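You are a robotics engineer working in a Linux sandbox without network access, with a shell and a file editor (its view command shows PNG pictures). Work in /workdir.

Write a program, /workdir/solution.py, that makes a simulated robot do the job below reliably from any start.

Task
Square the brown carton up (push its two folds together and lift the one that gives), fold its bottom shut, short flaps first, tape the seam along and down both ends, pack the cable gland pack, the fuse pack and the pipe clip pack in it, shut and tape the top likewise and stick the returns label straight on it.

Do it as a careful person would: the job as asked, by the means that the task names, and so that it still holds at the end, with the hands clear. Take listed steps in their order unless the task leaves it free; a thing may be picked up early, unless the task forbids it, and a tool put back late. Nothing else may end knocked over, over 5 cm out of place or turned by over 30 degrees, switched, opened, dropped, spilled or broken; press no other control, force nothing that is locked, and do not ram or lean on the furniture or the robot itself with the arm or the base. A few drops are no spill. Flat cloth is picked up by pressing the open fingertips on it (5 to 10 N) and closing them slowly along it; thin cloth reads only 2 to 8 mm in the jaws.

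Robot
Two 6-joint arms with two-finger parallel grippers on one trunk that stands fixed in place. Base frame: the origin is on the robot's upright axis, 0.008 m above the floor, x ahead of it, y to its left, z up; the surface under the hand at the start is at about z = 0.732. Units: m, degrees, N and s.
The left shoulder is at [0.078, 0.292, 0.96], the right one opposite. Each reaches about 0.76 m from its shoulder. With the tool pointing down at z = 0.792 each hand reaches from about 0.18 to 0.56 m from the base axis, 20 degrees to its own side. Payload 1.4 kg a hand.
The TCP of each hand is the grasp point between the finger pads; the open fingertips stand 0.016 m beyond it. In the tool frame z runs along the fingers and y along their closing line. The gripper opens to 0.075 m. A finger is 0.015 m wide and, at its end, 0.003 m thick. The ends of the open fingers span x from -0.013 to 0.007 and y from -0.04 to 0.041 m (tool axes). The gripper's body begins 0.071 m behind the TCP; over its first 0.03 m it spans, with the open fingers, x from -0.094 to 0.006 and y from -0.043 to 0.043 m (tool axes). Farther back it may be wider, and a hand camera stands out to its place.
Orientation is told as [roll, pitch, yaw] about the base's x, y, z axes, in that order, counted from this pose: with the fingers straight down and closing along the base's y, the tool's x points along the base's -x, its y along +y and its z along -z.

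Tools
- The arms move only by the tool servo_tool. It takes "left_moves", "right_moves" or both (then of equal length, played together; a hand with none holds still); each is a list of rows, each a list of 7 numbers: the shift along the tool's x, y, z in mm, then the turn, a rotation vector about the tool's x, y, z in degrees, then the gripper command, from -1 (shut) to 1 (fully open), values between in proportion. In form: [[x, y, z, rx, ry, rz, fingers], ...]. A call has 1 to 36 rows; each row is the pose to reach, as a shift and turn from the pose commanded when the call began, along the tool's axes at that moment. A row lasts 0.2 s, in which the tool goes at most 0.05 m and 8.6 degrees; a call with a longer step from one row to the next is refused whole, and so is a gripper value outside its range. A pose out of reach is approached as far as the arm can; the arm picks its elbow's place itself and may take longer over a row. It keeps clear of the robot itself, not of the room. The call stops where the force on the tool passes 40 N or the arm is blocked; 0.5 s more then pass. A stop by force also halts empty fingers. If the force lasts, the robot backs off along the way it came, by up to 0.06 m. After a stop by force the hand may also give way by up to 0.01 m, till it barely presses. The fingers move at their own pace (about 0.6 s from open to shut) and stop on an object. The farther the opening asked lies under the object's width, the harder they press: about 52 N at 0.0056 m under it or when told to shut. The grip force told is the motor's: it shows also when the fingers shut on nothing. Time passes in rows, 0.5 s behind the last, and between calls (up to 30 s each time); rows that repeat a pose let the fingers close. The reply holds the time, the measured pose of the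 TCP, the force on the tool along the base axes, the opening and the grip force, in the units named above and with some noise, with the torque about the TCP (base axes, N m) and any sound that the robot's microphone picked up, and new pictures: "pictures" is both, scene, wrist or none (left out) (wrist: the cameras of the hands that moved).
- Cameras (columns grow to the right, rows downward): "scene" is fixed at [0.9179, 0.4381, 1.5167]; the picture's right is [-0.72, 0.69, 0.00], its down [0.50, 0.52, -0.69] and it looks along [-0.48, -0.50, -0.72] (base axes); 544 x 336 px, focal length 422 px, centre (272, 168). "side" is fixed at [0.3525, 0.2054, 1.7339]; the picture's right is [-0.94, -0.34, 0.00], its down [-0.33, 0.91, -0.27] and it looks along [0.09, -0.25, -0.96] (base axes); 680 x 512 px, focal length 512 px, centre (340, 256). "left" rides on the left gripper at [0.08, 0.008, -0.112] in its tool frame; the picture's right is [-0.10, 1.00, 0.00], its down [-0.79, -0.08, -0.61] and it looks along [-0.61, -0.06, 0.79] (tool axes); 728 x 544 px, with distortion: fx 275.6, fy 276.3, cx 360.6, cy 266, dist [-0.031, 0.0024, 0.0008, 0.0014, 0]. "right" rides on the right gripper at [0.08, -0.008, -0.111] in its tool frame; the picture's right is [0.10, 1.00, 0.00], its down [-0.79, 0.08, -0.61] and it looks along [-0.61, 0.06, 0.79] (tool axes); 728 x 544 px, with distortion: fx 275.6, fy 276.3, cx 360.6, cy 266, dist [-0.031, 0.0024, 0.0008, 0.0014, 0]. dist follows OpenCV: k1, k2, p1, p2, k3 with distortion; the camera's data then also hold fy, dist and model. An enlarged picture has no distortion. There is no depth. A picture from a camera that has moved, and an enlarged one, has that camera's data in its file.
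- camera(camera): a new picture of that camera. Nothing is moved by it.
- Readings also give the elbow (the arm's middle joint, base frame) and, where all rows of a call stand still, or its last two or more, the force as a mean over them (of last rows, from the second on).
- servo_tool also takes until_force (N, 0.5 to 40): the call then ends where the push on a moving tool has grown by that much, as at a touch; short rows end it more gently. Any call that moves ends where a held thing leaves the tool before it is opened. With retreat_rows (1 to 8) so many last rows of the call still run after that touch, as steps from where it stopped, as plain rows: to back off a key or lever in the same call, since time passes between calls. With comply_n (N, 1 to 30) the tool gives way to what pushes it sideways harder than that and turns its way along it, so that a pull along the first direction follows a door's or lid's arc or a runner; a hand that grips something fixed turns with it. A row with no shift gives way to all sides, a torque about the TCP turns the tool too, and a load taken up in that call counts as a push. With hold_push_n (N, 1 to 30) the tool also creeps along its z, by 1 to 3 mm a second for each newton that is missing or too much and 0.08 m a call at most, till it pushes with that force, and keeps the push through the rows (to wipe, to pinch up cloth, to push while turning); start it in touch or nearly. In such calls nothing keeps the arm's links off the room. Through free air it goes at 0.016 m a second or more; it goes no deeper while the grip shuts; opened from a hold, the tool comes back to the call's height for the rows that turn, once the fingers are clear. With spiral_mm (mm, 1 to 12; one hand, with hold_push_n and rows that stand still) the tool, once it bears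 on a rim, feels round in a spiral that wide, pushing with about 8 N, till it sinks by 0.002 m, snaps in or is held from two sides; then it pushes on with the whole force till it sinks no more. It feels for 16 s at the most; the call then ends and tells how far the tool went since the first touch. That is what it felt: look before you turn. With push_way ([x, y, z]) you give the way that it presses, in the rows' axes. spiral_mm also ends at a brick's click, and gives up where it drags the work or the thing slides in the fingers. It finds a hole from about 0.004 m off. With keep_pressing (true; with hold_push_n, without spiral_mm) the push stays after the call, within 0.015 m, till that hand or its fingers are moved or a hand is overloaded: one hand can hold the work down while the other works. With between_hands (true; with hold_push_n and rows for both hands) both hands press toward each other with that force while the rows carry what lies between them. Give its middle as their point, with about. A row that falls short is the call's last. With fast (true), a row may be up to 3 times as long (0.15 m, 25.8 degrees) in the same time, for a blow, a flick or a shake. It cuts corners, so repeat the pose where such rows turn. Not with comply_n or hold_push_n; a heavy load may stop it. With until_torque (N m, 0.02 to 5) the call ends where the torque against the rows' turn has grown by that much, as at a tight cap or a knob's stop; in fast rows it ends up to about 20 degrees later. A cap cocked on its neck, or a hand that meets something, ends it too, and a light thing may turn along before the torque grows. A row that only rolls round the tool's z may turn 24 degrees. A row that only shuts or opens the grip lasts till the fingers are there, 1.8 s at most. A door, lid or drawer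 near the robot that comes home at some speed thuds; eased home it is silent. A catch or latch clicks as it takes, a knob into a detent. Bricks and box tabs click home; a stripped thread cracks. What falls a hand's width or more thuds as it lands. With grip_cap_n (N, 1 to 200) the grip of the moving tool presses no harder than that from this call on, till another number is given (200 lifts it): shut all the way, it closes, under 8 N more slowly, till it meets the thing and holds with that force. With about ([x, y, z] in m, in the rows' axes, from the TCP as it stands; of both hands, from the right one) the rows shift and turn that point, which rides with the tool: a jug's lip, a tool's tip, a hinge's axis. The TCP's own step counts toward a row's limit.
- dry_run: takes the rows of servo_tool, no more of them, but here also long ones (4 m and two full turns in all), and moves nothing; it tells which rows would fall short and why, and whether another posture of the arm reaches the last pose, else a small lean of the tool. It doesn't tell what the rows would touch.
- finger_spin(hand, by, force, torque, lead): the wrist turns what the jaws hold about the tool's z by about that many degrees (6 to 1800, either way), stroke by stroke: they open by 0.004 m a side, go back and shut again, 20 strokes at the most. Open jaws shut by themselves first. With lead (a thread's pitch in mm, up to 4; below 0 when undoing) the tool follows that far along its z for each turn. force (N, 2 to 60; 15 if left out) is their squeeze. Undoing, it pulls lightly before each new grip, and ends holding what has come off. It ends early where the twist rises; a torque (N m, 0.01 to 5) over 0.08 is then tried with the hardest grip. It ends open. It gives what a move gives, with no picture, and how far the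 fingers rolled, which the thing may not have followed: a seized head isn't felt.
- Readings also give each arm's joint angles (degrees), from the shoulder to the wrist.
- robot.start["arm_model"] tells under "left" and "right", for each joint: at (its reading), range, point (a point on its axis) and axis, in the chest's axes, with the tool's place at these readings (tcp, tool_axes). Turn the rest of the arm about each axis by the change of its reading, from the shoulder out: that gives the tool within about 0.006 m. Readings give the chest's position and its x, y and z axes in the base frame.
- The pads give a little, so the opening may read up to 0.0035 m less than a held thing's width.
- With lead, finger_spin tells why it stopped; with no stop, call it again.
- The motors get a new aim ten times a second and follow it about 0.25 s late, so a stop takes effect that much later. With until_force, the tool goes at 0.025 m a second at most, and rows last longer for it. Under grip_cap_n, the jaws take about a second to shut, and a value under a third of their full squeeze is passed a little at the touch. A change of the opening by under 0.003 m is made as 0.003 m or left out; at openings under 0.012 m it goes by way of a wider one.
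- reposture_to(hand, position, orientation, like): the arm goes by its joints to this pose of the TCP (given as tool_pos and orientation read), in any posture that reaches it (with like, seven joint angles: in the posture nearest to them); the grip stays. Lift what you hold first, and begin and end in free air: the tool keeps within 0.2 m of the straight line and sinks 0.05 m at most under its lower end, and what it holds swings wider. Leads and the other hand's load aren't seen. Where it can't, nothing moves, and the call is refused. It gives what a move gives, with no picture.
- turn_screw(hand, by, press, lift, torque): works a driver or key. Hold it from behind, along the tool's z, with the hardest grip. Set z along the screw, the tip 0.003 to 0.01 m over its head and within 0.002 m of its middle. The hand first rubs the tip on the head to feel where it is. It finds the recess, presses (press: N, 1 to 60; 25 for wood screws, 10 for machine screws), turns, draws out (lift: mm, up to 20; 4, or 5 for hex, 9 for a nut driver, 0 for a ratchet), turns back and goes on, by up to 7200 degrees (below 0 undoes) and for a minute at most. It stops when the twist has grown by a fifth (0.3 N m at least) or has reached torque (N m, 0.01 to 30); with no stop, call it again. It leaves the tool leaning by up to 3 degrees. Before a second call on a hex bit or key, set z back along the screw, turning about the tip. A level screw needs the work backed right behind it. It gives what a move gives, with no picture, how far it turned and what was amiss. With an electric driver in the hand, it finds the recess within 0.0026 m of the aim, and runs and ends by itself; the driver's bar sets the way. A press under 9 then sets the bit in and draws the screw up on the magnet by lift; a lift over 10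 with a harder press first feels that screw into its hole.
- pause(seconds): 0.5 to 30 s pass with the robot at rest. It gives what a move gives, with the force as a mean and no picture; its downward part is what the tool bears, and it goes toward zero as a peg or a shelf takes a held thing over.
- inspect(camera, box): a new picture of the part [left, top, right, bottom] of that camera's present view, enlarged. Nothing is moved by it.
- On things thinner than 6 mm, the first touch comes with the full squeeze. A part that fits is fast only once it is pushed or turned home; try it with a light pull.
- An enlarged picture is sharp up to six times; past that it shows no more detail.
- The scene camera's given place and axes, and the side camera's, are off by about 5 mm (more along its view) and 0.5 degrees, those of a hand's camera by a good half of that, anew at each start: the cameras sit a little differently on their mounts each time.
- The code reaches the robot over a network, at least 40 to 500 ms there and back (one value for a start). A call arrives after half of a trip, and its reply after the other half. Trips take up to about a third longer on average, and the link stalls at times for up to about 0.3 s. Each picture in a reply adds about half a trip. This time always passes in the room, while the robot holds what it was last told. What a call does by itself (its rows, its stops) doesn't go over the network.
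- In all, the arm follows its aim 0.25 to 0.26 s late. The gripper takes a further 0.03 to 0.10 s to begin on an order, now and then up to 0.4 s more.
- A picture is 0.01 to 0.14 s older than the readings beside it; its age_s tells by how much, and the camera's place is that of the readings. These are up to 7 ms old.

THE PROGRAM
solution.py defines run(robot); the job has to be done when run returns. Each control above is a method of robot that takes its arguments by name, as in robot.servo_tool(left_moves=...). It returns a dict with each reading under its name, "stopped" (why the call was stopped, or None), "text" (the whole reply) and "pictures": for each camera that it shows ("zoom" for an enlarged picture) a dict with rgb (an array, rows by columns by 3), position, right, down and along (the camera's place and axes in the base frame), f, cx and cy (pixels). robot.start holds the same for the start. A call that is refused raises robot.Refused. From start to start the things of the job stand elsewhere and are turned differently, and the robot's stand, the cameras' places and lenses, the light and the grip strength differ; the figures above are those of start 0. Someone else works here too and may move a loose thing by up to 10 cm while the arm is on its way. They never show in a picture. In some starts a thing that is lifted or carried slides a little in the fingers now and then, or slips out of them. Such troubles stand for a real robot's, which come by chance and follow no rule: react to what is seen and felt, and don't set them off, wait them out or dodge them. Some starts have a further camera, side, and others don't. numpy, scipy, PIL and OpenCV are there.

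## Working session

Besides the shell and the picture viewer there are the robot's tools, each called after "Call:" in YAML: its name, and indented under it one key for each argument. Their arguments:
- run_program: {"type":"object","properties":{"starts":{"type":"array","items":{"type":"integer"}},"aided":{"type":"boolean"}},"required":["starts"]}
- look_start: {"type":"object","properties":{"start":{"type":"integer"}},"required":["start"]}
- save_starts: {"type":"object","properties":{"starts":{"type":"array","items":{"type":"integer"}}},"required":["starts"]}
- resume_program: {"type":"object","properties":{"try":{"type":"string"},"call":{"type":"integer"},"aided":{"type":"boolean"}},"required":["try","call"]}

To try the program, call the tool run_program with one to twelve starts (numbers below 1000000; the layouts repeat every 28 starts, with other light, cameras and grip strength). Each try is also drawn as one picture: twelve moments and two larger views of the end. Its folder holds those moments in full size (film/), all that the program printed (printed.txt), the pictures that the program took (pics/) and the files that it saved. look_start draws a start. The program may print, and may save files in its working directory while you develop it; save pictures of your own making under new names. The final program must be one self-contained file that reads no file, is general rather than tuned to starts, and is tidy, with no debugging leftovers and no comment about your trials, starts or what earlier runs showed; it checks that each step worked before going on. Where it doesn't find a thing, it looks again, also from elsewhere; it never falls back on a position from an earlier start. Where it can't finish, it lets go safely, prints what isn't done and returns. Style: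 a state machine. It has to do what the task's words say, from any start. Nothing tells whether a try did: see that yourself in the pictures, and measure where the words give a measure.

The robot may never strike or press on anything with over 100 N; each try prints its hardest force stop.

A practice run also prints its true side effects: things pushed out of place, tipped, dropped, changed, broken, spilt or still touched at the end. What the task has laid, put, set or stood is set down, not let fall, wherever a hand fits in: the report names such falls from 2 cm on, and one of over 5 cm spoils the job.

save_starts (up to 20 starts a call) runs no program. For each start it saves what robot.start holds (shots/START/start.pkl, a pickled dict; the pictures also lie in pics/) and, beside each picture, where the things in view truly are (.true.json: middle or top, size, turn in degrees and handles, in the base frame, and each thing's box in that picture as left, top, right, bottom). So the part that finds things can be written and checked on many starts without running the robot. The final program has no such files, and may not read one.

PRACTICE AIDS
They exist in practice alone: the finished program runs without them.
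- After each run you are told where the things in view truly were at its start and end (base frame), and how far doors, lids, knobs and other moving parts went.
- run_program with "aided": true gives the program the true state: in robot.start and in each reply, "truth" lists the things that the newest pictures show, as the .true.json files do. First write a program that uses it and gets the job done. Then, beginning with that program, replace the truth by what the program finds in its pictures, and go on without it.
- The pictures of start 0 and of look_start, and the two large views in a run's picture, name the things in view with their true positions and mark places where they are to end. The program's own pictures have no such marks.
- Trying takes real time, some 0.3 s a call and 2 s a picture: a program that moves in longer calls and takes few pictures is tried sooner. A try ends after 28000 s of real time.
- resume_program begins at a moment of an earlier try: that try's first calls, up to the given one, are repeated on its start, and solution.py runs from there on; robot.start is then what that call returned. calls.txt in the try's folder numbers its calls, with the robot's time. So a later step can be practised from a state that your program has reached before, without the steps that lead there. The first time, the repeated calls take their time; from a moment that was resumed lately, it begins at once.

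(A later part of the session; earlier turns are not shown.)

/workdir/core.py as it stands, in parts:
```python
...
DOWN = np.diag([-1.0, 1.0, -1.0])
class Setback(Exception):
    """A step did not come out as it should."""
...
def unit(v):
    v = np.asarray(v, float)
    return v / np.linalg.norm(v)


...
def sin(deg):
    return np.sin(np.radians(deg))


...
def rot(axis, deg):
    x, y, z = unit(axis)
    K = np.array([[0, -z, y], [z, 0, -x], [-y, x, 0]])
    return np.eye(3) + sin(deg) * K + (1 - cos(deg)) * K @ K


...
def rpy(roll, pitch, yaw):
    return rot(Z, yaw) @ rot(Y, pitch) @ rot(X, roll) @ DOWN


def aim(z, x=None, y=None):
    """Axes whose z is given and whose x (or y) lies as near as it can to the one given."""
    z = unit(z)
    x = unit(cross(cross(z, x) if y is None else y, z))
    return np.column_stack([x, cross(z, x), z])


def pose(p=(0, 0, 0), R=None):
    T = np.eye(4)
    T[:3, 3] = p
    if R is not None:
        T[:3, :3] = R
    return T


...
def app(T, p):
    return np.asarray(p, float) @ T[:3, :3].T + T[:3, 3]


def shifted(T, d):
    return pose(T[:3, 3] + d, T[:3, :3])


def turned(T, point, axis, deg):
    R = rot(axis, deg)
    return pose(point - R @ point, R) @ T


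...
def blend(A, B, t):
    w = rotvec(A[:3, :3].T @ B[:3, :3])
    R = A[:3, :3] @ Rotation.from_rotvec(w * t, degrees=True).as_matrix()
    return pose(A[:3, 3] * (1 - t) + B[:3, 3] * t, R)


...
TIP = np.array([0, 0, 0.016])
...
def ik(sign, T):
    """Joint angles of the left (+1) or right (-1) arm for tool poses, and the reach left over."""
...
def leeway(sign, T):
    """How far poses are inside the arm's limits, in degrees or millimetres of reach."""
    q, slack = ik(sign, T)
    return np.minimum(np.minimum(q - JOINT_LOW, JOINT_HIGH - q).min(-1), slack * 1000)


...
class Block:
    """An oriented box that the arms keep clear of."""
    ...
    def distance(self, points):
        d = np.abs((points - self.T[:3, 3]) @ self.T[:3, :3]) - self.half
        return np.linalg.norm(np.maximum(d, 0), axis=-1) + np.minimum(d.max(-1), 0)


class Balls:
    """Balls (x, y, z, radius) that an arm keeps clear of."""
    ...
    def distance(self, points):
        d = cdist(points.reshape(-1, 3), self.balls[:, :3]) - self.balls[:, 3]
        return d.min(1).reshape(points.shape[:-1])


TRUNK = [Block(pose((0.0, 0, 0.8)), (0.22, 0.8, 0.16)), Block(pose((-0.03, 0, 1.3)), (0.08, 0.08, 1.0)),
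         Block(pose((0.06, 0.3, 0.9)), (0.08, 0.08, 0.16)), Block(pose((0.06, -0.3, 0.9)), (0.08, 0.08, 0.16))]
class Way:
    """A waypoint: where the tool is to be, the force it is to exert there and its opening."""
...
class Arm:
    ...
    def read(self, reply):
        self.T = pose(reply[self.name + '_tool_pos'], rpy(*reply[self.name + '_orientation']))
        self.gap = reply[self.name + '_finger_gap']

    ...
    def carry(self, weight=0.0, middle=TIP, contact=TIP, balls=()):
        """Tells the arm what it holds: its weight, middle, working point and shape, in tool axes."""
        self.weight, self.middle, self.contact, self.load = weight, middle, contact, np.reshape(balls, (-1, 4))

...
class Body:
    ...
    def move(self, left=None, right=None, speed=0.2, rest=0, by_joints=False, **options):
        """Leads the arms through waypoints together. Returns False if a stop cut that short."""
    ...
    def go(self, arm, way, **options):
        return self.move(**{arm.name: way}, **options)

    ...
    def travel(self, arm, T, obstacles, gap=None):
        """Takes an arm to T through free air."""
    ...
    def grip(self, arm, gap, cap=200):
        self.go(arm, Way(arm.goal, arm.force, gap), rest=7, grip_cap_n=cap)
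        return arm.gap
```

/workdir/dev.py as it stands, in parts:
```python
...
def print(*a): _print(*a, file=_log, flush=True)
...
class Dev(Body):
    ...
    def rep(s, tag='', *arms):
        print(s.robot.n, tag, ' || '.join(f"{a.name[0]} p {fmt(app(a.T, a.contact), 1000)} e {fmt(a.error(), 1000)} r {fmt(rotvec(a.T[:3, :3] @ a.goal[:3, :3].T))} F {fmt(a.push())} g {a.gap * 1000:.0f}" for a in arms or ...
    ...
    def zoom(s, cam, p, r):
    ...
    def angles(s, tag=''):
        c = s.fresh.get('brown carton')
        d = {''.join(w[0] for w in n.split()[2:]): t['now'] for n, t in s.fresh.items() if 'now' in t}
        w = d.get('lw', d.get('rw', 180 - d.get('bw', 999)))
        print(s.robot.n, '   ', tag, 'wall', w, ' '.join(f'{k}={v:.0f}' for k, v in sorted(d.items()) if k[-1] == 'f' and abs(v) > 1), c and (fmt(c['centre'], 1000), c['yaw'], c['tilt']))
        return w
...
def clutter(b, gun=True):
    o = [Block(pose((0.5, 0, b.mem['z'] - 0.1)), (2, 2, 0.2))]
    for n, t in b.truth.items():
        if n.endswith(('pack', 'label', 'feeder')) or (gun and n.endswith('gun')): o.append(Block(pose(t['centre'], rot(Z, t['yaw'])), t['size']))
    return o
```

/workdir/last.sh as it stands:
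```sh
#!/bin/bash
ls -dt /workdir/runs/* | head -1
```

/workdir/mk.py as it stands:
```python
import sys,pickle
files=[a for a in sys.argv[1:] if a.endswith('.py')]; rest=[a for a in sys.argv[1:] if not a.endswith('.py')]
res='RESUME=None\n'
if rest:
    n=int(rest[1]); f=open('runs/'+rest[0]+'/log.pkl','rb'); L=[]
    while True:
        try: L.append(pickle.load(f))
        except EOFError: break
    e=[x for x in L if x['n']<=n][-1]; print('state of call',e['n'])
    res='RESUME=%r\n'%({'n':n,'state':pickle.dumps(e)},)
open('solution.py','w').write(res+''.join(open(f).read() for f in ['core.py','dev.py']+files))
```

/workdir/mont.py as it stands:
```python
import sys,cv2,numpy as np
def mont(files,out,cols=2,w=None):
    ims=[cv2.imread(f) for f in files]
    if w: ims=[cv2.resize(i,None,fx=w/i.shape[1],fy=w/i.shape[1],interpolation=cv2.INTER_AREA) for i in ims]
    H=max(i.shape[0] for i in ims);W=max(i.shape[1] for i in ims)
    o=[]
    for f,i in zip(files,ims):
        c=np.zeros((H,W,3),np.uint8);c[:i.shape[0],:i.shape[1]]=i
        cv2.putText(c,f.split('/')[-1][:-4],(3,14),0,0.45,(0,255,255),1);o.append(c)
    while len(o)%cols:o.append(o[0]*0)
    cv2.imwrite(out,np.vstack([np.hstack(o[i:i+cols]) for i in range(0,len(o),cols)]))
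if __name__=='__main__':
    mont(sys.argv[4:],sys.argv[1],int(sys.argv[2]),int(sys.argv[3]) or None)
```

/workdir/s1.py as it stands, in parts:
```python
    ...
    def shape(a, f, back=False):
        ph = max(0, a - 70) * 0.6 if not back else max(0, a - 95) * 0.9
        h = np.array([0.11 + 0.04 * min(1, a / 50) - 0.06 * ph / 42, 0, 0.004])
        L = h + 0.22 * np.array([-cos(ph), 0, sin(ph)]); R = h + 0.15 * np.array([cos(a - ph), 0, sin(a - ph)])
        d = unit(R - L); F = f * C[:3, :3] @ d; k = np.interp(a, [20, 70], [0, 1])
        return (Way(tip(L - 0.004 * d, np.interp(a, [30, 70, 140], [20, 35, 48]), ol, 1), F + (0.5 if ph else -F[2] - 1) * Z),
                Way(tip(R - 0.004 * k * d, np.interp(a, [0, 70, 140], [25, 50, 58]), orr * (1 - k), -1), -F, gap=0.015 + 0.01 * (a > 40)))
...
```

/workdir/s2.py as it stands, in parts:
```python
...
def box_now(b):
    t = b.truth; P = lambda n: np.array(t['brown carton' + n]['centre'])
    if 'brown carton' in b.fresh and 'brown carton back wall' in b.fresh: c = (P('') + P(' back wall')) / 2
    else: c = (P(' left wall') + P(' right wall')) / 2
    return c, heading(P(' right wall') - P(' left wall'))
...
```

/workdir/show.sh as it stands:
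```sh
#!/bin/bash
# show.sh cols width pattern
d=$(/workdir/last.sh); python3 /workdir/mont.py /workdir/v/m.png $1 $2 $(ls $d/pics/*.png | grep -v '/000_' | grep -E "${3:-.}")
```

```bash
cd /workdir && cat runs/023_start22/log.txt | cut -c1-170 | head -50; cat e6.py e7.py; python3 -c "
import json
for t in json.load(open('shots/0/pics/000_side.true.json'))['things']: print(t)"
```

```text
[ 0.396 -0.028  0.82 ] -81.76103942436478
[array([ 75.,  13., 141., -14., 146., -46.]), array([ 38.,  50.,  35.,  92.,  91., -72.])]
25      wall 81.2  ('394,-17,744', -82.0, 0)
26  r p 304,-44,886 e -2,-3,-4 r -1,0,0 F 2,1,-1 g 50
26      wall 81.2  ('394,-17,744', -82.0, 0)
27  r p 310,-41,912 e -1,-1,-1 r -0,0,-0 F 1,0,-0 g 20
27      wall 81.3  ('386,-18,753', -82.0, 4)
28  r p 313,-41,923 e 2,-1,9 r 1,-2,-1 F 1,0,-2 g 4
28      wall 79.5 bbf=-15 ftf=4 ('384,-14,750', -83.0, 5)
29  r p 346,-48,992 e -1,1,-1 r -0,0,0 F 1,0,-1 g 3
29      wall 79.4 bbf=-2 ('355,-38,809', -77.0, 27)
30  r p 391,-51,1020 e -1,1,-2 r -0,0,0 F 1,-0,-2 g 3
30      wall 79.4 bbf=-2 ('329,-60,848', -74.0, 50)
!! reach 31 right [ 38.  53.  27.  98.  91. -73.]
31  r p 446,-53,981 e -5,1,13 r 2,-4,-0 F -4,-3,-1 g 3
31      wall 79.4 bbf=-3 ('308,-81,868', -71.0, 81)
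!! reach 32 right [ 38.  49.  36.  92.  91. -73.]
32  r p 448,-51,969 e -2,3,12 r 2,-4,-0 F -2,-3,-2 g 3
32      wall 79.3 bbf=2 ('305,-80,868', -71.0, 86)
!! reach 33 right [ 38.  49.  36.  92.  91. -73.]
!! reach 34 right [ 38.  53.  14. 109.  91. -72.]
34  r p 441,-55,977 e -6,1,-40 r 1,-4,0 F -12,-6,17 g 40
34      wall 78.7  ('308,-79,869', -70.0, 89)
[ 0.384 -0.068  0.871] -70.67367532670225
!! reach 35 right [ 34.  51.  18. 105.  84. -77.]
!! reach 37 right [   2.   29.   71.   92.   46. -114.]
37 0 l p 348,41,971 e 2,1,-2 r 0,0,0 F 1,-1,-1 g 40 || r p 433,-166,941 e 12,9,-32 r 0,-4,-1 F -6,-7,14 g 40
37      wall 78.7 lbf=2 ('309,-85,869', -62.0, 90)
38 20 l p 353,20,967 e 1,-2,-3 r 0,0,-0 F 1,-2,-1 g 40 || r p 424,-144,938 e 9,13,-32 r 1,-3,-0 F -6,-8,14 g 40
38      wall 53.4 lbf=4 rbf=3 ('289,-94,869', -35.0, 90)
39 45 l p 360,-4,960 e 0,-6,0 r -1,0,-0 F 2,-2,-3 g 40 || r p 415,-123,921 e 7,14,-38 r 1,-2,-0 F -6,-8,14 g 40
39      wall 38.2 bbf=-2 lbf=3 rbf=2 ('306,-97,869', -14.0, 90)
40 70 l p 364,-17,942 e -0,-6,2 r -1,1,-0 F 2,-2,-6 g 40 || r p 416,-108,918 e 12,16,-23 r 3,-2,-2 F -5,-6,4 g 40
40      wall 31.5 bbf=-3 btf=-1 lbf=2 ('323,-103,869', -1.0, 90)
41 90 l p 361,-8,911 e -5,7,-11 r 2,2,1 F 1,-1,-4 g 40 || r p 415,-100,916 e 13,19,-5 r 5,-1,-3 F -2,-4,-5 g 41
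41      wall 28.5 bbf=-3 fbf=-1 lbf=3 ('323,-98,869', 1.0, 90)
42 110 l p 360,-8,907 e -5,5,5 r -0,1,1 F 2,-2,-10 g 40 || r p 414,-91,916 e 11,30,13 r 10,0,-5 F 1,-3,-15 g 41
42      wall 23.6 bbf=-3 btf=-6 fbf=-2 lbf=3 ('322,-95,869', 4.0, 90)
43 135 l p 360,-5,906 e -1,-2,25 r -3,1,-0 F 3,-1,-16 g 40 || r p 412,-85,914 e 6,47,32 r 16,2,-6 F 6,-2,-27 g 41
43      wall 16.0 bbf=-3 btf=-13 ftf=-4 rbf=2 ('321,-92,868', 5.0, 91)
46 150 l p 357,1,907 e -1,-6,35 r -5,0,0 F 4,-0,-18 g 40 || r p 412,-87,909 e 2,56,37 r 19,3,-6 F 8,-2,-32 g 41
46      wall 15.9 bbf=-3 btf=-15 fbf=2 ftf=-2 rbf=3 ('321,-93,869', 5.0, 92)
47 120 l p 364,-17,906 e -0,-6,13 r -3,0,-1 F 2,-1,-6 g 40 || r p 413,-88,916 e 9,37,23 r 12,-0,-6 F 1,-4,-11 g 41
47      wall 15.8 bbf=-3 btf=-7 fbf=1 rbf=3 ('321,-97,869', 7.0, 91)
48 90 l p 362,-14,916 e -4,1,-5 r 1,1,-0 F -0,0,3 g 40 || r p 415,-95,916 e 13,24,-5 r 6,-2,-2 F -4,-8,3 g 41
48      wall 27.7 bbf=-3 btf=-1 lbf=2 rbf=2 ('322,-102,869', 7.0, 89)
49 60 l p 360,-8,945 e -2,-1,-3 r 0,1,-0 F -1,2,3 g 40 || r p 416,-116,918 e 11,12,-31 r 2,-3,-0 F -6,-10,13 g 40
49      wall 44.7 bbf=-2 btf=-1 lbf=1 rbf=1 ('324,-134,869', 12.0, 90)
50 30 l p 355,12,966 e -1,-2,-1 r 0,0,-0 F -1,2,2 g 40 || r p 420,-138,937 e 8,10,-30 r 1,-3,-0 F -6,-9,12 g 40
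50      wall 53.8 bbf=-2 btf=-1 lbf=1 rbf=-1 ('328,-147,869', 9.0, 90)
def run(robot):
    b = Dev(robot); square(b)
def run(robot):
    b = Dev(robot); r = b.right
    c, yaw = box_now(b); B = pose(c, rot(Z, yaw))
    t = b.truth['brown carton back bottom flap']; H = pose(t['pivot'], rot(Z, yaw))
    def hold(a, back=0, gap=None): return Way(H @ pose((0, 0, 0), rot(X, a)) @ pose([0, 0.002, 0.062 + back], aim(-Z, x=X)), gap=gap)
    b.go(r, hold(3)); b.grip(r, 0, 15)
    for a in (20, 45, 70, 95):
        b.go(r, [hold(a - 12), hold(a)], speed=0.05); b.rep(a, r); b.angles(b.o['right_torque'])
    b.go(r, [hold(70), hold(50), hold(35)], speed=0.08); b.angles()
    b.go(r, [hold(35, gap=0.05)], rest=3); b.go(r, hold(35, 0.05)); b.angles()
    b.take(b.robot.pause(seconds=10)); b.angles()
    b.zoom('side', B[:3, 3] + 0.1 * Z, 0.2)
{'name': 'brown carton', 'centre': [0.435, -0.124, 0.734], 'size': [0.22, 0.101, 0.004], 'yaw': -12.0, 'tilt': 0, 'foot_top_z': [0.732, 0.736]}
{'name': 'cable gland pack', 'centre': [0.339, 0.168, 0.752], 'size': [0.1, 0.054, 0.04], 'yaw': -89.0, 'tilt': 0, 'foot_top_z': [0.732, 0.772], 'box': [331, 396, 352, 409]}
{'name': 'brown carton inside', 'top': [0.426, -0.168, 0.811], 'size': [0.208, 0.138], 'yaw': -12.0}
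{'name': 'fuse pack', 'centre': [0.453, 0.214, 0.742], 'size': [0.078, 0.054, 0.02], 'yaw': -22.0, 'tilt': 0, 'foot_top_z': [0.732, 0.752], 'box': [262, 360, 306, 408]}
{'name': 'pipe clip pack', 'centre': [0.441, 0.32, 0.751], 'size': [0.095, 0.05, 0.038], 'yaw': 171.0, 'tilt': 0, 'foot_top_z': [0.732, 0.77], 'box': [241, 415, 302, 469]}
{'name': 'returns label', 'centre': [0.566, 0.17, 0.808], 'size': [0.076, 0.114, 0.0], 'yaw': -117.0, 'tilt': 0, 'foot_top_z': [0.807, 0.808], 'box': [198, 299, 271, 374]}
{'name': 'brown carton left bottom flap', 'centre': [0.383, -0.2, 0.741], 'handles': [[0.401, -0.234, 0.741]], 'moves': 'turns', 'axis': [0.98, -0.2, 0.03], 'pivot': [0.391, -0.163, 0.741], 'now': 0.0, 'shut_open': [90.0, 0.0], 'box': [353, 175, 430, 233]}
{'name': 'brown carton left wall', 'centre': [0.401, -0.117, 0.741], 'moves': 'turns', 'axis': [-0.2, -0.98, 0.0], 'pivot': [0.474, -0.132, 0.742], 'now': 2.0, 'shut_open': [90.0, 0.0], 'box': [328, 197, 414, 273]}
{'name': 'brown carton front bottom flap', 'centre': [0.417, -0.211, 0.734], 'handles': [[0.376, -0.233, 0.734]], 'moves': 'turns', 'axis': [-0.98, 0.2, 0.0], 'pivot': [0.425, -0.174, 0.734], 'now': 0.0, 'shut_open': [90.0, 0.0], 'box': [352, 174, 431, 218]}
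{'name': 'brown carton left top flap', 'centre': [0.418, -0.034, 0.741], 'handles': [[0.424, -0.005, 0.741]], 'moves': 'turns', 'axis': [-0.98, 0.2, -0.03], 'pivot': [0.41, -0.071, 0.741], 'now': 0.0, 'shut_open': [90.0, 0.0], 'box': [309, 235, 390, 303]}
{'name': 'brown carton front top flap', 'centre': [0.453, -0.037, 0.734], 'handles': [[0.459, -0.008, 0.734]], 'moves': 'turns', 'axis': [0.98, -0.2, 0.0], 'pivot': [0.445, -0.074, 0.734], 'now': 0.0, 'shut_open': [90.0, 0.0], 'box': [279, 236, 383, 305]}
{'name': 'label feeder', 'centre': [0.589, 0.158, 0.77], 'size': [0.12, 0.118, 0.075], 'yaw': -117.0, 'tilt': 0, 'foot_top_z': [0.732, 0.807], 'box': [181, 282, 267, 370]}
{'name': 'brown carton back bottom flap', 'centre': [0.564, -0.241, 0.743], 'handles': [[0.593, -0.278, 0.743]], 'moves': 'turns', 'axis': [0.98, -0.2, 0.0], 'pivot': [0.572, -0.204, 0.743], 'now': 0.0, 'shut_open': [90.0, 0.0], 'box': [265, 119, 357, 195]}
{'name': 'brown carton back wall', 'centre': [0.582, -0.154, 0.743], 'moves': 'turns', 'axis': [-0.2, -0.98, 0.0], 'pivot': [0.69, -0.177, 0.741], 'now': 178.0, 'shut_open': [90.0, 0.0], 'box': [237, 145, 353, 236]}
{'name': 'brown carton back top flap', 'centre': [0.6, -0.067, 0.743], 'handles': [[0.606, -0.038, 0.743]], 'moves': 'turns', 'axis': [-0.98, 0.2, 0.0], 'pivot': [0.592, -0.105, 0.743], 'now': 0.0, 'shut_open': [90.0, 0.0], 'box': [217, 184, 325, 266]}
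{'name': 'blue tape gun', 'centre': [0.497, -0.49, 0.761], 'size': [0.307, 0.125, 0.058], 'yaw': 8.0, 'tilt': 0, 'foot_top_z': [0.732, 0.79], 'handles': [[0.407, -0.521, 0.761]], 'box': [321, 21, 407, 92]}
```

```bash
cd /workdir && cat > plan.py <<'E'


# ---------------------------------------------------------------- choosing how to hold the tool

ATTITUDES = np.array([rot(Z, az) @ rot(Y, -lean) @ rot(Z, spin - az) @ DOWN for lean in range(0, 91, 10)
                      for az in np.linspace(0, 360, max(1, round(36 * sin(lean))), endpoint=False)
                      for spin in range(0, 360, 15)])


def at(points, R, contact=TIP):
    """Tool poses, one for each attitude and point, that bring the contact to the points."""
    points = np.reshape(points, (-1, 3))
    T = np.zeros(R.shape[:-2] + (len(points), 4, 4))
    T[..., :3, :3] = R[..., None, :, :]
    T[..., :3, 3] = points - (R @ contact)[..., None, :]
    T[..., 3, 3] = 1
    return T


def choose(arm, options, obstacles, gap=0.0, cost=0.0):
    """Of several sequences of poses, the one that best keeps from the arm's limits and from the
    obstacles, which are given for each pose. The fingers' ends may touch things."""
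    free = leeway(arm.sign, options).min(1)
    score = np.where(free > 2, -3 * np.exp(-free.clip(0) / 7) - cost, -np.inf)
    order = np.argsort(-score)[:600]
    order = order[np.isfinite(score[order])]
    if not len(order):
        raise Setback('the %s arm cannot reach' % arm.name)
    balls = np.delete(arm.balls(ik(arm.sign, options[order])[0], gap), [0, 1, 10, 11], -2)
    far = np.linalg.norm(balls[0, 0, :, :3] - app(options[order[0], 0], TIP), axis=-1)
    room = np.min([(o.distance(balls[:, k, :, :3]) - balls[:, k, :, 3]) / np.minimum(0.3 * far, 0.03)
                   for k, some in enumerate(obstacles) for o in some + TRUNK], (0, 2))
    best = np.argmax(score[order] - 3 * np.exp(-3 * room))
    print('choose', arm.name, 'free %.0f room %.2f' % (free[order[best]], room[best]), 'z', options[order[best], 0, :3, 2].round(2), 'x', options[order[best], 0, :3, 0].round(2))
    if room[best] < -0.1:
        raise Setback('the %s arm has no room' % arm.name)
    return options[order[best]]


LENGTH, WIDTH, HEIGHT, FLAP, BOARD = 0.22, 0.15, 0.1, 0.075, 0.004


def flap_frame(B, side, angle=0.0):
    """The frame of an upper flap: origin on its hinge, z toward its edge, x out of its outer face.
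    Sides count from the right end: 0 and 2 are the short flaps."""
    hinge = (0.11 + 0.002, 0, 0.047) if side % 2 == 0 else (0.075 + 0.002, 0, 0.0505)
    return B @ pose(R=rot(Z, 90 * side)) @ pose(hinge, rot(Y, -angle))


def carton_blocks(B, angles=(0, 0, 0, 0)):
    blocks = []
    for side, angle in enumerate(angles):
        span = LENGTH if side % 2 else WIDTH
        blocks.append(Block(flap_frame(B, side), (BOARD, span, 0.175), (0, 0, -0.0875)))
        blocks.append(Block(flap_frame(B, side, angle), (BOARD, span, FLAP), (0, 0, FLAP / 2)))
    return blocks
E
cat > s3.py <<'E'
def stand2(b, B0, B1, arm):
    def hold(B, bend, psi, back=0.0):
        return flap_frame(B, 1, -bend) @ pose([0, 0, 0.058], rot(X, psi)) @ pose([0, 0, back], aim(-Z, x=-Y))
    def lifted(B, up):
        B = B.copy(); B[2, 3] = b.mem['z'] + np.abs(B[2, :3]) @ [0.114, 0.079, 0.126] + up; return B
    tipped = lambda a: turned(B1, app(B1, [0, -0.079, -0.126]), B1[:3, 0], a)
    opts = []
    for psi in range(-40, 41, 10):
        first = hold(B0, 0, psi); first = turned(first, first[:3, 3], B0[:3, 0], -20)
        last = hold(tipped(22), 0, psi)
        opts.append([shifted(first, 0.06 * B0[:3, 2]), first] + [hold(lifted(blend(B0, B1, t), 0.012), 0, psi) for t in (0.25, 0.4, 0.55, 0.72)] + [last, pose(hold(B1, 0, psi)[:3, 3], last[:3, :3])])
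    O = clutter(b)
    P = choose(arm, np.array(opts), [O] * 8, 0.05)
    O = O + [Block(B0, (0.25, 0.16, 0.25))]
    b.travel(b.left, pose([0.35, 0.3, 1.0], rpy(0, -30, -20)), O)
    b.travel(arm, P[0], O, 0.05); b.angles()
    b.go(arm, [P[1], Way(shifted(P[1], 0.015 * Z), gap=0.018)], speed=0.1); b.rep('', arm); b.angles()
    b.grip(arm, 0, 20); b.rep('', arm); b.angles()
    arm.carry(1.0)
    b.go(arm, list(P[2:6]), speed=0.12); b.rep('', arm); b.angles()
    arm.carry()
    b.go(arm, P[6], speed=0.06); b.rep('', arm); b.angles()
    b.go(arm, [Way(blend(P[6], P[7], t), gap=0.008 + 0.02 * t) for t in (0.25, 0.5, 0.75, 1)], speed=0.05); b.rep('', arm); b.angles()
    b.go(arm, [Way(P[7], gap=0.06), P[7] @ pose([0, 0, -0.07])], speed=0.1); b.rep('', arm); b.angles()

def fold_pair(b, B, sides, angles, others, r=0.055, gap=0, shift=0.0, force=5):
    """sides: (left arm's, right arm's)"""
    plans = {}; extra = [[] for _ in range(len(angles) + 1)]
    def scene(a):
        A = list(others)
        for s in sides: A[s] = min(a, 135)
        return clutter(b) + carton_blocks(B, A)
    for arm, side in zip(b.arms, sides):
        pts = [app(flap_frame(B, side, angles[0]), [0.03, shift, r])] + [app(flap_frame(B, side, a), [0.004, shift, r]) for a in angles]
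        O = [scene(a) + e for a, e in zip([angles[0]] + list(angles), extra)]
        want = unit(-Z - 0.5 * flap_frame(B, side)[:3, 0])
        P = choose(arm, at(pts, ATTITUDES), O, gap, 2 * (1 - ATTITUDES[:, :, 2] @ want))
        extra = [[Balls(arm.balls(ik(arm.sign, T)[0], gap))] for T in P]
        plans[arm] = [Way(P[0])] + [Way(T, -min(force, a / 9) * flap_frame(B, side, a)[:3, 0]) for T, a in zip(P[1:], angles)]
    return plans, scene(angles[0])
E
cat > e9.py <<'E'
def run(robot):
    b = Dev(robot); b.mem['z'] = 0.742
    c, yaw = box_now(b); yaw = b.truth['brown carton']['yaw']
    B0 = pose(c, rot(Z, yaw) @ rot(X, 90))
    B1 = pose([0.39, -0.09, 0.742 + 0.126], rot(Z, -70))
    stand2(b, B0, B1, b.right)
    c, yaw = box_now(b); B = pose(c, rot(Z, yaw)); print(c, yaw)
    A = (0, 15, 30, 45, 60, 75, 90, 105, 120, 135)
    plans, O = fold_pair(b, B, (2, 0), A, (0, 0, 0, 0))
    for arm in (b.right, b.left): b.travel(arm, plans[arm][0].T, O, 0)
    for i, a in enumerate(A):
        b.move(*(plans[arm][i + 1] for arm in b.arms), speed=0.08); b.rep(a)
        if b.angles() < 65: break
    b.zoom('scene', B[:3, 3] + 0.05 * Z, 0.2)
    for i in (8, 6, 4):
        b.move(*(plans[arm][i].T for arm in b.arms), speed=0.08); b.rep(i); b.angles()
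E
python3 mk.py plan.py s1.py s2.py s3.py e9.py 017_start22 22
```

```text
state of call 21
```

Call:
resume_program:
  try: "017_start22"
  call: 22
  aided: true

```text
start 22: the program ran to its end; ended at 72 s after 19 calls; force stops 0; side effects: pk carton left bottom is still touched; pk carton back bottom is still touched; pk carton right bottom is still touched; picture: runs/028_start22/film.png
truly, at the start (base frame, m): brown carton middle [0.388, 0.018, 0.744], turned -83.0 degrees; cable gland pack middle [0.334, 0.222, 0.762], turned -67.0 degrees; brown carton inside top [0.344, 0.013, 0.821], turned -83.0 degrees; fuse pack middle [0.437, 0.199, 0.752], turned -172.0 degrees; pipe clip pack middle [0.287, 0.366, 0.761], turned -46.0 degrees; returns label middle [0.553, 0.252, 0.817], turned -97.0 degrees; brown carton front bottom flap middle [0.3, 0.008, 0.744], turned to 0.0 degrees (shut 90.0, open 0.0); brown carton left bottom flap middle [0.299, 0.043, 0.751], turned to 0.0 degrees (shut 90.0, open 0.0); brown carton back bottom flap middle [0.318, -0.141, 0.753], turned to 0.0 degrees (shut 90.0, open 0.0); brown carton right bottom flap middle [0.326, -0.176, 0.747], turned to -0.0 degrees (shut 90.0, open 0.0); brown carton left wall middle [0.384, 0.053, 0.751], turned to 2.0 degrees (shut 90.0, open 0.0); brown carton back wall middle [0.406, -0.13, 0.753], turned to 178.0 degrees (shut 90.0, open 0.0); brown carton right wall middle [0.411, -0.166, 0.747], turned to 2.0 degrees (shut 90.0, open 0.0); brown carton front top flap middle [0.476, 0.029, 0.744], turned to 0.0 degrees (shut 90.0, open 0.0); brown carton left top flap middle [0.468, 0.064, 0.751], turned to 0.0 degrees (shut 90.0, open 0.0); brown carton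 back top flap middle [0.494, -0.12, 0.753], turned to 0.0 degrees (shut 90.0, open 0.0)
truly, at the end (base frame, m): brown carton middle [0.276, -0.054, 0.874], turned -47.0 degrees; cable gland pack middle [0.334, 0.222, 0.762], turned -67.0 degrees; brown carton inside top [0.331, -0.006, 0.925], turned -47.0 degrees; fuse pack middle [0.437, 0.199, 0.752], turned -172.0 degrees; pipe clip pack middle [0.287, 0.366, 0.761], turned -46.0 degrees; returns label middle [0.553, 0.252, 0.817], turned -97.0 degrees; brown carton right bottom flap middle [0.425, -0.142, 0.955], turned to 5.3 degrees (shut 90.0, open 0.0); brown carton left bottom flap middle [0.275, 0.011, 0.965], turned to 12.1 degrees (shut 90.0, open 0.0); brown carton back bottom flap middle [0.437, -0.055, 0.965], turned to -21.2 degrees (shut 90.0, open 0.0); brown carton right wall middle [0.428, -0.137, 0.87], turned to 45.4 degrees (shut 90.0, open 0.0); brown carton front bottom flap middle [0.27, -0.066, 0.962], turned to -7.0 degrees (shut 90.0, open 0.0); brown carton left wall middle [0.278, 0.027, 0.882], turned to 45.4 degrees (shut 90.0, open 0.0); brown carton back wall middle [0.429, -0.056, 0.878], turned to 134.6 degrees (shut 90.0, open 0.0); brown carton right top flap middle [0.43, -0.128, 0.786], turned to -0.0 degrees (shut 90.0, open 0.0); brown carton left top flap middle [0.28, 0.036, 0.797], turned to -0.0 degrees (shut 90.0, open 0.0); brown carton back top flap middle [0.431, -0.047, 0.79], turned to -0.2 degrees (shut 90.0, open 0.0)
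truly, parts that move: brown carton front bottom flap turns from 90 (shut) to 0 (open) degrees: 0 at the start, -11.9 to 0 on the way, -7 at the end; brown carton left bottom flap turns from 90 (shut) to 0 (open) degrees: 0 at the start, 0 to 20.4 on the way, 12.1 at the end; brown carton back bottom flap turns from 90 (shut) to 0 (open) degrees: 0 at the start, -21.2 to 0.5 on the way, -21.2 at the end; brown carton right bottom flap turns from 90 (shut) to 0 (open) degrees: -0 at the start, -0 to 15.2 on the way, 5.3 at the end; brown carton left wall turns from 90 (shut) to 0 (open) degrees: 2 at the start, 2 to 81.2 on the way, 45.4 at the end; brown carton back wall turns from 90 (shut) to 0 (open) degrees: 178 at the start, 98.8 to 178 on the way, 134.6 at the end; brown carton right wall turns from 90 (shut) to 0 (open) degrees: 2 at the start, 2 to 81.2 on the way, 45.4 at the end; brown carton front top flap turns from 90 (shut) to 0 (open) degrees: 0 at the start, 0 to 2.2 on the way, 1.2 at the end
```

```bash
cd /workdir && cat $(./last.sh)/log.txt | cut -c1-150
```

```text
choose right free 21 room 0.27 z [ 0.89  0.3  -0.34] x [ 0.3  -0.95 -0.06]
24      wall 81.2  ('394,-17,744', -82.0, 0)
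25  r p 301,-37,905 e -1,1,-2 r -1,0,0 F 2,0,-1 g 18
25      wall 81.2  ('390,-18,747', -82.0, 1)
26  r p 305,-36,915 e 2,2,8 r 1,-1,-1 F 1,1,-3 g 4
26      wall 78.9 bbf=-13 ftf=2 ('390,-12,746', -82.0, 2)
27  r p 417,-57,1022 e -1,1,-0 r 0,0,0 F 1,-0,-1 g 3
27      wall 78.0  ('315,-76,872', -73.0, 66)
28  r p 377,-89,1005 e 3,4,2 r 1,-1,0 F 0,0,-1 g 3
28      wall 76.8  ('271,-107,859', -70.0, 67)
29  r p 468,-56,963 e 2,3,1 r 0,-1,0 F 1,0,-1 g 28
29      wall 76.3  ('317,-91,869', -70.0, 90)
30  r p 446,-79,1024 e -1,0,-2 r -0,0,0 F -1,-0,2 g 60
30      wall 76.3 ftf=2 ('317,-91,869', -70.0, 90)
[ 0.393 -0.081  0.869] -70.10456866523435
choose left free 26 room 0.56 z [ 0.17 -0.3  -0.94] x [-0.47  0.81 -0.34]
choose right free 15 room 0.14 z [ 0.09  0.49 -0.87] x [-0.48 -0.74 -0.47]
33 0 l p 354,30,970 e 0,3,-1 r 1,0,0 F -0,-0,-0 g 0 || r p 433,-191,969 e 0,-1,-2 r -0,-0,-0 F -0,-0,1 g 1
33      wall 76.3 lbf=2 rbf=2 ('317,-91,869', -70.0, 90)
34 15 l p 358,16,969 e 0,2,-1 r 0,0,0 F 0,-2,-1 g 0 || r p 430,-181,969 e 3,-4,-1 r -1,-1,-1 F -1,2,-1 g 1
34      wall 76.5 ftf=1 lbf=13 rbf=10 ('318,-88,869', -71.0, 90)
35 30 l p 365,4,965 e 2,3,-1 r 1,0,0 F 1,-3,-2 g 0 || r p 425,-165,967 e 2,-1,2 r -0,-1,-0 F -1,3,-2 g 1
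35      wall 67.8 bbf=-4 fbf=-6 lbf=20 rbf=15 ('287,-108,869', -52.0, 90)
36 45 l p 373,-15,961 e 6,-5,4 r -1,-1,0 F 1,-3,-5 g 0 || r p 412,-151,953 e -7,2,-5 r -0,2,-0 F -1,2,-1 g 1
36      wall 46.2 bbf=-6 fbf=-9 lbf=15 rbf=11 ('286,-67,869', -50.0, 90)
39 8 l p 383,-20,936 e 10,7,30 r -1,-4,1 F 2,-4,-12 g 0 || r p 415,-139,913 e 3,-3,7 r 0,-1,-1 F 1,3,-7 g 0
39      wall 33.4 bbf=-18 fbf=-12 lbf=15 rbf=15 ('292,-39,869', -48.0, 90)
40 6 l p 376,-15,941 e 4,10,7 r 1,-1,1 F -1,-1,-0 g 0 || r p 411,-143,933 e -3,-5,-1 r -1,1,-1 F 0,1,0 g 0
40      wall 35.3 bbf=-19 fbf=-11 lbf=14 rbf=8 ('288,-40,871', -47.0, 88)
41 4 l p 368,-6,952 e 1,4,-6 r 2,0,1 F -1,0,4 g 0 || r p 417,-154,957 e -2,-1,-1 r -1,0,0 F -0,-1,3 g 0
41      wall 45.3 bbf=-21 fbf=-7 lbf=12 rbf=5 ('276,-54,874', -47.0, 85)
```

```bash
cd /workdir && python3 - <<'E'
s=open('s3.py').read()
s=s.replace("""        P = choose(arm, at(pts, ATTITUDES), O, gap, 2 * (1 - ATTITUDES[:, :, 2] @ want))
""","""        out = flap_frame(B, side)[:3, 0]; facing = ATTITUDES[:, :, 1] @ out
        R = ATTITUDES[np.abs(facing) > 0.7]; facing = R[:, :, 1] @ out
        options = at(pts, R); options[..., :3, 3] -= (np.sign(facing)[:, None] * gap / 2 * R[:, :, 1])[:, None]
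        P = choose(arm, options, O, gap, 2 * (1 - R[:, :, 2] @ want) + 3 * (R[:, :, 0] @ out) ** 2)
""")
open('s3.py','w').write(s)
E
cat > e9.py <<'E'
def run(robot):
    b = Dev(robot)
    c, yaw = box_now(b); B = pose(c, rot(Z, yaw)); print(c, yaw)
    A = (0, 15, 30, 45, 60, 75, 90, 105, 120, 135)
    plans, O = fold_pair(b, B, (2, 0), A, (0, 0, 0, 0), gap=0.03, shift=0.01)
    for arm in (b.right, b.left): b.travel(arm, shifted(plans[arm][1].T, 0.05 * Z - arm.sign * 0.012 * B[:3, 0]), O, 0.04)
    b.move(*(shifted(arm.goal, -0.05 * Z) for arm in b.arms), speed=0.08); b.angles()
    for arm in b.arms: plans[arm][1].gap = 0.03
    for i, a in enumerate(A):
        b.move(*(plans[arm][i + 1] for arm in b.arms), speed=0.08); b.rep(a)
        if b.angles() < 65: return
    b.zoom('scene', B[:3, 3] + 0.05 * Z, 0.2)
    for i in (8, 6, 4):
        b.move(*(plans[arm][i].T for arm in b.arms), speed=0.08); b.rep(i); b.angles()
E
python3 mk.py plan.py s1.py s2.py s3.py e9.py 028_start22 30
```

```text
state of call 30
```

Call:
resume_program:
  try: "028_start22"
  call: 30
  aided: true

```text
start 22: the program ran to its end; ended at 78 s after 18 calls; force stops 0; side effects: pk carton left bottom is still touched; pk carton right bottom is still touched; picture: runs/029_start22/film.png
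truly, at the start (base frame, m): brown carton middle [0.388, 0.018, 0.744], turned -83.0 degrees; cable gland pack middle [0.334, 0.222, 0.762], turned -67.0 degrees; brown carton inside top [0.344, 0.013, 0.821], turned -83.0 degrees; fuse pack middle [0.437, 0.199, 0.752], turned -172.0 degrees; pipe clip pack middle [0.287, 0.366, 0.761], turned -46.0 degrees; returns label middle [0.553, 0.252, 0.817], turned -97.0 degrees; brown carton front bottom flap middle [0.3, 0.008, 0.744], turned to 0.0 degrees (shut 90.0, open 0.0); brown carton left bottom flap middle [0.299, 0.043, 0.751], turned to 0.0 degrees (shut 90.0, open 0.0); brown carton back bottom flap middle [0.318, -0.141, 0.753], turned to 0.0 degrees (shut 90.0, open 0.0); brown carton right bottom flap middle [0.326, -0.176, 0.747], turned to -0.0 degrees (shut 90.0, open 0.0); brown carton left wall middle [0.384, 0.053, 0.751], turned to 2.0 degrees (shut 90.0, open 0.0); brown carton back wall middle [0.406, -0.13, 0.753], turned to 178.0 degrees (shut 90.0, open 0.0); brown carton right wall middle [0.411, -0.166, 0.747], turned to 2.0 degrees (shut 90.0, open 0.0); brown carton front top flap middle [0.476, 0.029, 0.744], turned to 0.0 degrees (shut 90.0, open 0.0); brown carton left top flap middle [0.468, 0.064, 0.751], turned to 0.0 degrees (shut 90.0, open 0.0); brown carton back top flap middle [0.494, -0.12, 0.753], turned to 0.0 degrees (shut 90.0, open 0.0)
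truly, at the end (base frame, m): brown carton middle [0.325, -0.114, 0.869], turned -67.0 degrees; cable gland pack middle [0.334, 0.222, 0.762], turned -67.0 degrees; brown carton inside top [0.396, -0.085, 0.913], turned -67.0 degrees; fuse pack middle [0.437, 0.199, 0.752], turned -172.0 degrees; pipe clip pack middle [0.287, 0.366, 0.761], turned -46.0 degrees; returns label middle [0.553, 0.252, 0.817], turned -97.0 degrees; brown carton left bottom flap middle [0.361, -0.003, 0.948], turned to 30.7 degrees (shut 90.0, open 0.0); brown carton right bottom flap middle [0.433, -0.169, 0.946], turned to 36.4 degrees (shut 90.0, open 0.0); brown carton front bottom flap middle [0.326, -0.114, 0.958], turned to -0.5 degrees (shut 90.0, open 0.0); brown carton back bottom flap middle [0.47, -0.06, 0.957], turned to -0.9 degrees (shut 90.0, open 0.0); brown carton left wall middle [0.354, 0.015, 0.869], turned to 87.4 degrees (shut 90.0, open 0.0); brown carton right wall middle [0.441, -0.191, 0.869], turned to 87.4 degrees (shut 90.0, open 0.0); brown carton back wall middle [0.47, -0.061, 0.868], turned to 92.6 degrees (shut 90.0, open 0.0); brown carton left top flap middle [0.354, 0.016, 0.784], turned to -1.4 degrees (shut 90.0, open 0.0); brown carton right top flap middle [0.44, -0.19, 0.784], turned to 1.5 degrees (shut 90.0, open 0.0); brown carton front top flap middle [0.326, -0.114, 0.78], turned to 2.0 degrees (shut 90.0, open 0.0)
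truly, parts that move: brown carton front bottom flap turns from 90 (shut) to 0 (open) degrees: 0 at the start, -0.5 to 0 on the way, -0.5 at the end; brown carton left bottom flap turns from 90 (shut) to 0 (open) degrees: 0 at the start, -1.5 to 44.4 on the way, 30.7 at the end; brown carton back bottom flap turns from 90 (shut) to 0 (open) degrees: 0 at the start, -13.2 to 0.5 on the way, -0.9 at the end; brown carton right bottom flap turns from 90 (shut) to 0 (open) degrees: -0 at the start, -1.7 to 50.7 on the way, 36.4 at the end; brown carton left wall turns from 90 (shut) to 0 (open) degrees: 2 at the start, 2 to 87.4 on the way, 87.4 at the end; brown carton back wall turns from 90 (shut) to 0 (open) degrees: 178 at the start, 92.6 to 178 on the way, 92.6 at the end; brown carton right wall turns from 90 (shut) to 0 (open) degrees: 2 at the start, 2 to 87.4 on the way, 87.4 at the end; brown carton front top flap turns from 90 (shut) to 0 (open) degrees: 0 at the start, -2.6 to 2.2 on the way, 2 at the end
```

```bash
cd /workdir && cat $(./last.sh)/log.txt | cut -c1-150
```

```text
[ 0.393 -0.081  0.869] -70.10456866523435
choose left free 43 room 0.14 z [ 0.38 -0.32 -0.87] x [-0.87  0.18 -0.45]
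choose right free 16 room 0.10 z [ 0.09  0.49 -0.87] x [-0.48 -0.74 -0.47]
33      wall 76.3 ftf=2 rbf=-1 ('317,-93,869', -70.0, 90)
34 0 l p 341,9,972 e 1,-1,-2 r -0,-0,0 F -0,0,0 g 30 || r p 430,-179,978 e 2,1,5 r 1,-1,-0 F 0,1,-3 g 29
34      wall 80.5 ftf=1 lbf=-2 rbf=-2 ('313,-100,869', -67.0, 90)
35 15 l p 345,-3,972 e 0,0,-1 r 0,1,0 F 1,-2,-1 g 30 || r p 428,-168,977 e 4,-1,5 r 0,-1,-1 F -1,2,-3 g 29
35      wall 83.1 ftf=1 lbf=8 rbf=9 ('315,-105,869', -67.0, 90)
36 30 l p 349,-14,970 e -0,2,1 r 0,0,0 F 2,-4,-3 g 30 || r p 426,-158,975 e 6,-4,7 r -0,-2,-1 F -1,4,-6 g 30
36      wall 84.1 lbf=19 rbf=18 ('317,-107,869', -67.0, 90)
37 45 l p 356,-24,965 e 3,3,4 r 0,-1,2 F 2,-5,-6 g 31 || r p 424,-146,970 e 9,-3,9 r 0,-3,-2 F -1,5,-7 g 30
37      wall 84.9 lbf=30 rbf=30 ('321,-108,869', -67.0, 90)
38 60 l p 364,-27,962 e 7,9,12 r 0,-2,4 F 2,-5,-9 g 32 || r p 428,-137,964 e 16,-4,15 r 0,-4,-3 F -1,5,-10 g 30
38      wall 85.7 ftf=-3 lbf=35 rbf=38 ('327,-107,869', -67.0, 90)
39 75 l p 368,-28,959 e 9,14,22 r 1,-2,5 F 3,-7,-15 g 32 || r p 430,-131,960 e 21,-4,23 r 0,-6,-4 F -0,4,-12 g 30
39      wall 85.7 btf=11 lbf=38 rbf=43 ('331,-106,869', -67.0, 90)
40 90 l p 375,-28,956 e 15,18,33 r 1,-4,6 F 3,-8,-18 g 32 || r p 437,-127,956 e 28,-2,33 r 1,-7,-5 F 1,4,-16 g 31
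40      wall 85.7 btf=16 lbf=41 rbf=46 ('337,-103,868', -67.0, 91)
41 105 l p 380,-28,952 e 21,16,44 r -0,-6,6 F 4,-9,-22 g 33 || r p 441,-124,952 e 32,1,44 r 2,-9,-5 F 3,4,-19 g 31
41      wall 86.0 btf=19 lbf=44 rbf=48 ('341,-102,867', -67.0, 91)
42 120 l p 379,-26,947 e 21,14,52 r -1,-6,7 F 5,-9,-24 g 33 || r p 441,-127,945 e 30,3,51 r 2,-9,-6 F 4,3,-19 g 31
42      wall 86.0 btf=19 lbf=44 rbf=49 ('341,-102,867', -67.0, 91)
43 135 l p 380,-26,949 e 25,7,66 r -3,-7,8 F 6,-8,-24 g 33 || r p 442,-130,945 e 29,7,62 r 3,-9,-6 F 6,2,-21 g 31
43      wall 86.7 btf=19 lbf=41 ltf=-2 rbf=49 rtf=2 ('343,-105,867', -67.0, 91)
46 8 l p 383,-31,955 e 24,13,46 r -1,-6,7 F 3,-9,-15 g 34 || r p 441,-126,953 e 32,0,44 r 3,-9,-4 F 0,4,-13 g 32
46      wall 87.3 btf=19 lbf=44 ltf=-2 rbf=51 rtf=2 ('344,-107,868', -67.0, 91)
47 6 l p 369,-33,962 e 11,9,24 r -0,-3,4 F 0,-3,-5 g 32 || r p 429,-133,959 e 20,-6,23 r 0,-6,-2 F -1,3,-6 g 30
47      wall 87.3 btf=10 lbf=40 ltf=-1 rbf=46 rtf=2 ('332,-112,869', -67.0, 90)
STOP 48 stopped in row 2 (left hand): the held thing left the tool; the commanded pose is now the measured one
48 4 l p 361,-28,969 e 0,0,0 r 0,0,0 F 0,0,0 g 30 || r p 426,-147,968 e 0,0,0 r 0,0,0 F 0,0,0 g 29
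48      wall 87.4 ftf=2 lbf=31 ltf=-1 rbf=36 rtf=2 ('325,-114,869', -67.0, 90)
```

```bash
cd /workdir && ./show.sh 1 700 zoom
```

```text
(no output)
```

View /workdir/v/m.png

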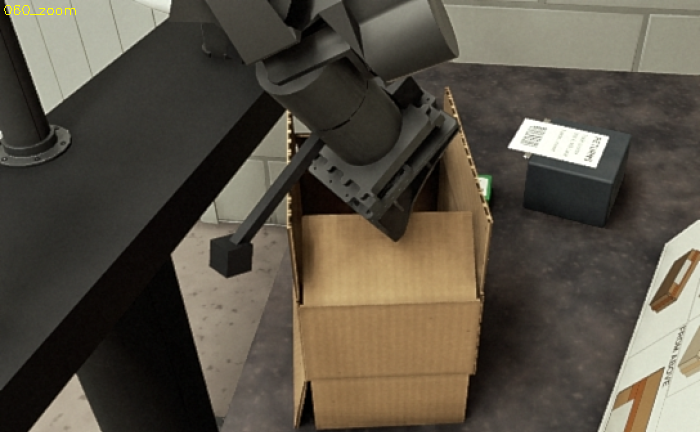

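```bash
cd /workdir && python3 - <<'E'
s=open('plan.py').read()
s=s.replace("""    balls = np.delete(arm.balls(ik(arm.sign, options[order])[0], gap), [0, 1, 10, 11], -2)
""","""    q = ik(arm.sign, options[order])[0]
    balls = np.stack([arm.balls(q[:, k], g) for k, g in enumerate(np.broadcast_to(gap, q.shape[1]))], 1)
    balls = np.delete(balls, [0, 1, 10, 11], -2)
""")
open('plan.py','w').write(s)
s=open('s3.py').read()
s=s[:s.index('def fold_pair')]+'''
def fold_pair(b, B, sides, angles, gaps, others, r=0.057, shift=0.0, force=9):
    plans = {}; extra = [[] for _ in angles]
    def scene(a):
        A = list(others)
        for s in sides: A[s] = min(a, 135)
        return clutter(b) + carton_blocks(B, A)
    for arm, side in list(zip(b.arms, sides))[::-1]:
        pts = [app(flap_frame(B, side, a), [0.003, shift, r]) for a in angles]
        O = [scene(a) + e for a, e in zip(angles, extra)]
        want = unit(-Z - 0.5 * flap_frame(B, side)[:3, 0])
        out = flap_frame(B, side)[:3, 0]; facing = ATTITUDES[:, :, 1] @ out
        R = ATTITUDES[np.abs(facing) > 0.7]; facing = R[:, :, 1] @ out
        options = at(pts, R); options[..., :3, 3] -= (np.sign(facing)[:, None] * R[:, :, 1])[:, None] * np.array(gaps)[:, None] / 2
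        P = choose(arm, options, O, gaps, 2 * (1 - R[:, :, 2] @ want) + 3 * (R[:, :, 0] @ out) ** 2)
        extra = [[Balls(arm.balls(ik(arm.sign, T)[0], g))] for T, g in zip(P, gaps)]
        plans[arm] = [Way(T, -min(force, a / 5) * flap_frame(B, side, a)[:3, 0], g) for T, a, g in zip(P, angles, gaps)]
    return plans, scene(angles[0])
'''
open('s3.py','w').write(s)
E
cat > e9.py <<'E'
def run(robot):
    b = Dev(robot)
    c, yaw = box_now(b); B = pose(c, rot(Z, yaw + 3)); print(c, yaw)
    A = (0, 15, 30, 45, 60, 75, 90, 105, 120, 135)
    plans, O = fold_pair(b, B, (2, 0), A, np.interp(A, [60, 105], [0.055, 0.0]), (0, 0, 0, 0), shift=0.005)
    for arm in (b.right, b.left): b.travel(arm, shifted(plans[arm][0].T, 0.05 * Z - arm.sign * 0.015 * B[:3, 0]), O, 0.055)
    b.move(*(shifted(arm.goal, -0.05 * Z) for arm in b.arms), speed=0.08); b.angles()
    for i, a in enumerate(A):
        b.move(*(plans[arm][i] for arm in b.arms), speed=0.08); b.rep(a)
        if b.angles() < 65: return
    b.zoom('scene', B[:3, 3] + 0.05 * Z, 0.2)
    for i in (8, 6, 4, 2):
        b.move(*(plans[arm][i].T for arm in b.arms), speed=0.08); b.rep(i); b.angles()
E
python3 mk.py plan.py s1.py s2.py s3.py e9.py 028_start22 30
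```

```text
state of call 30
```

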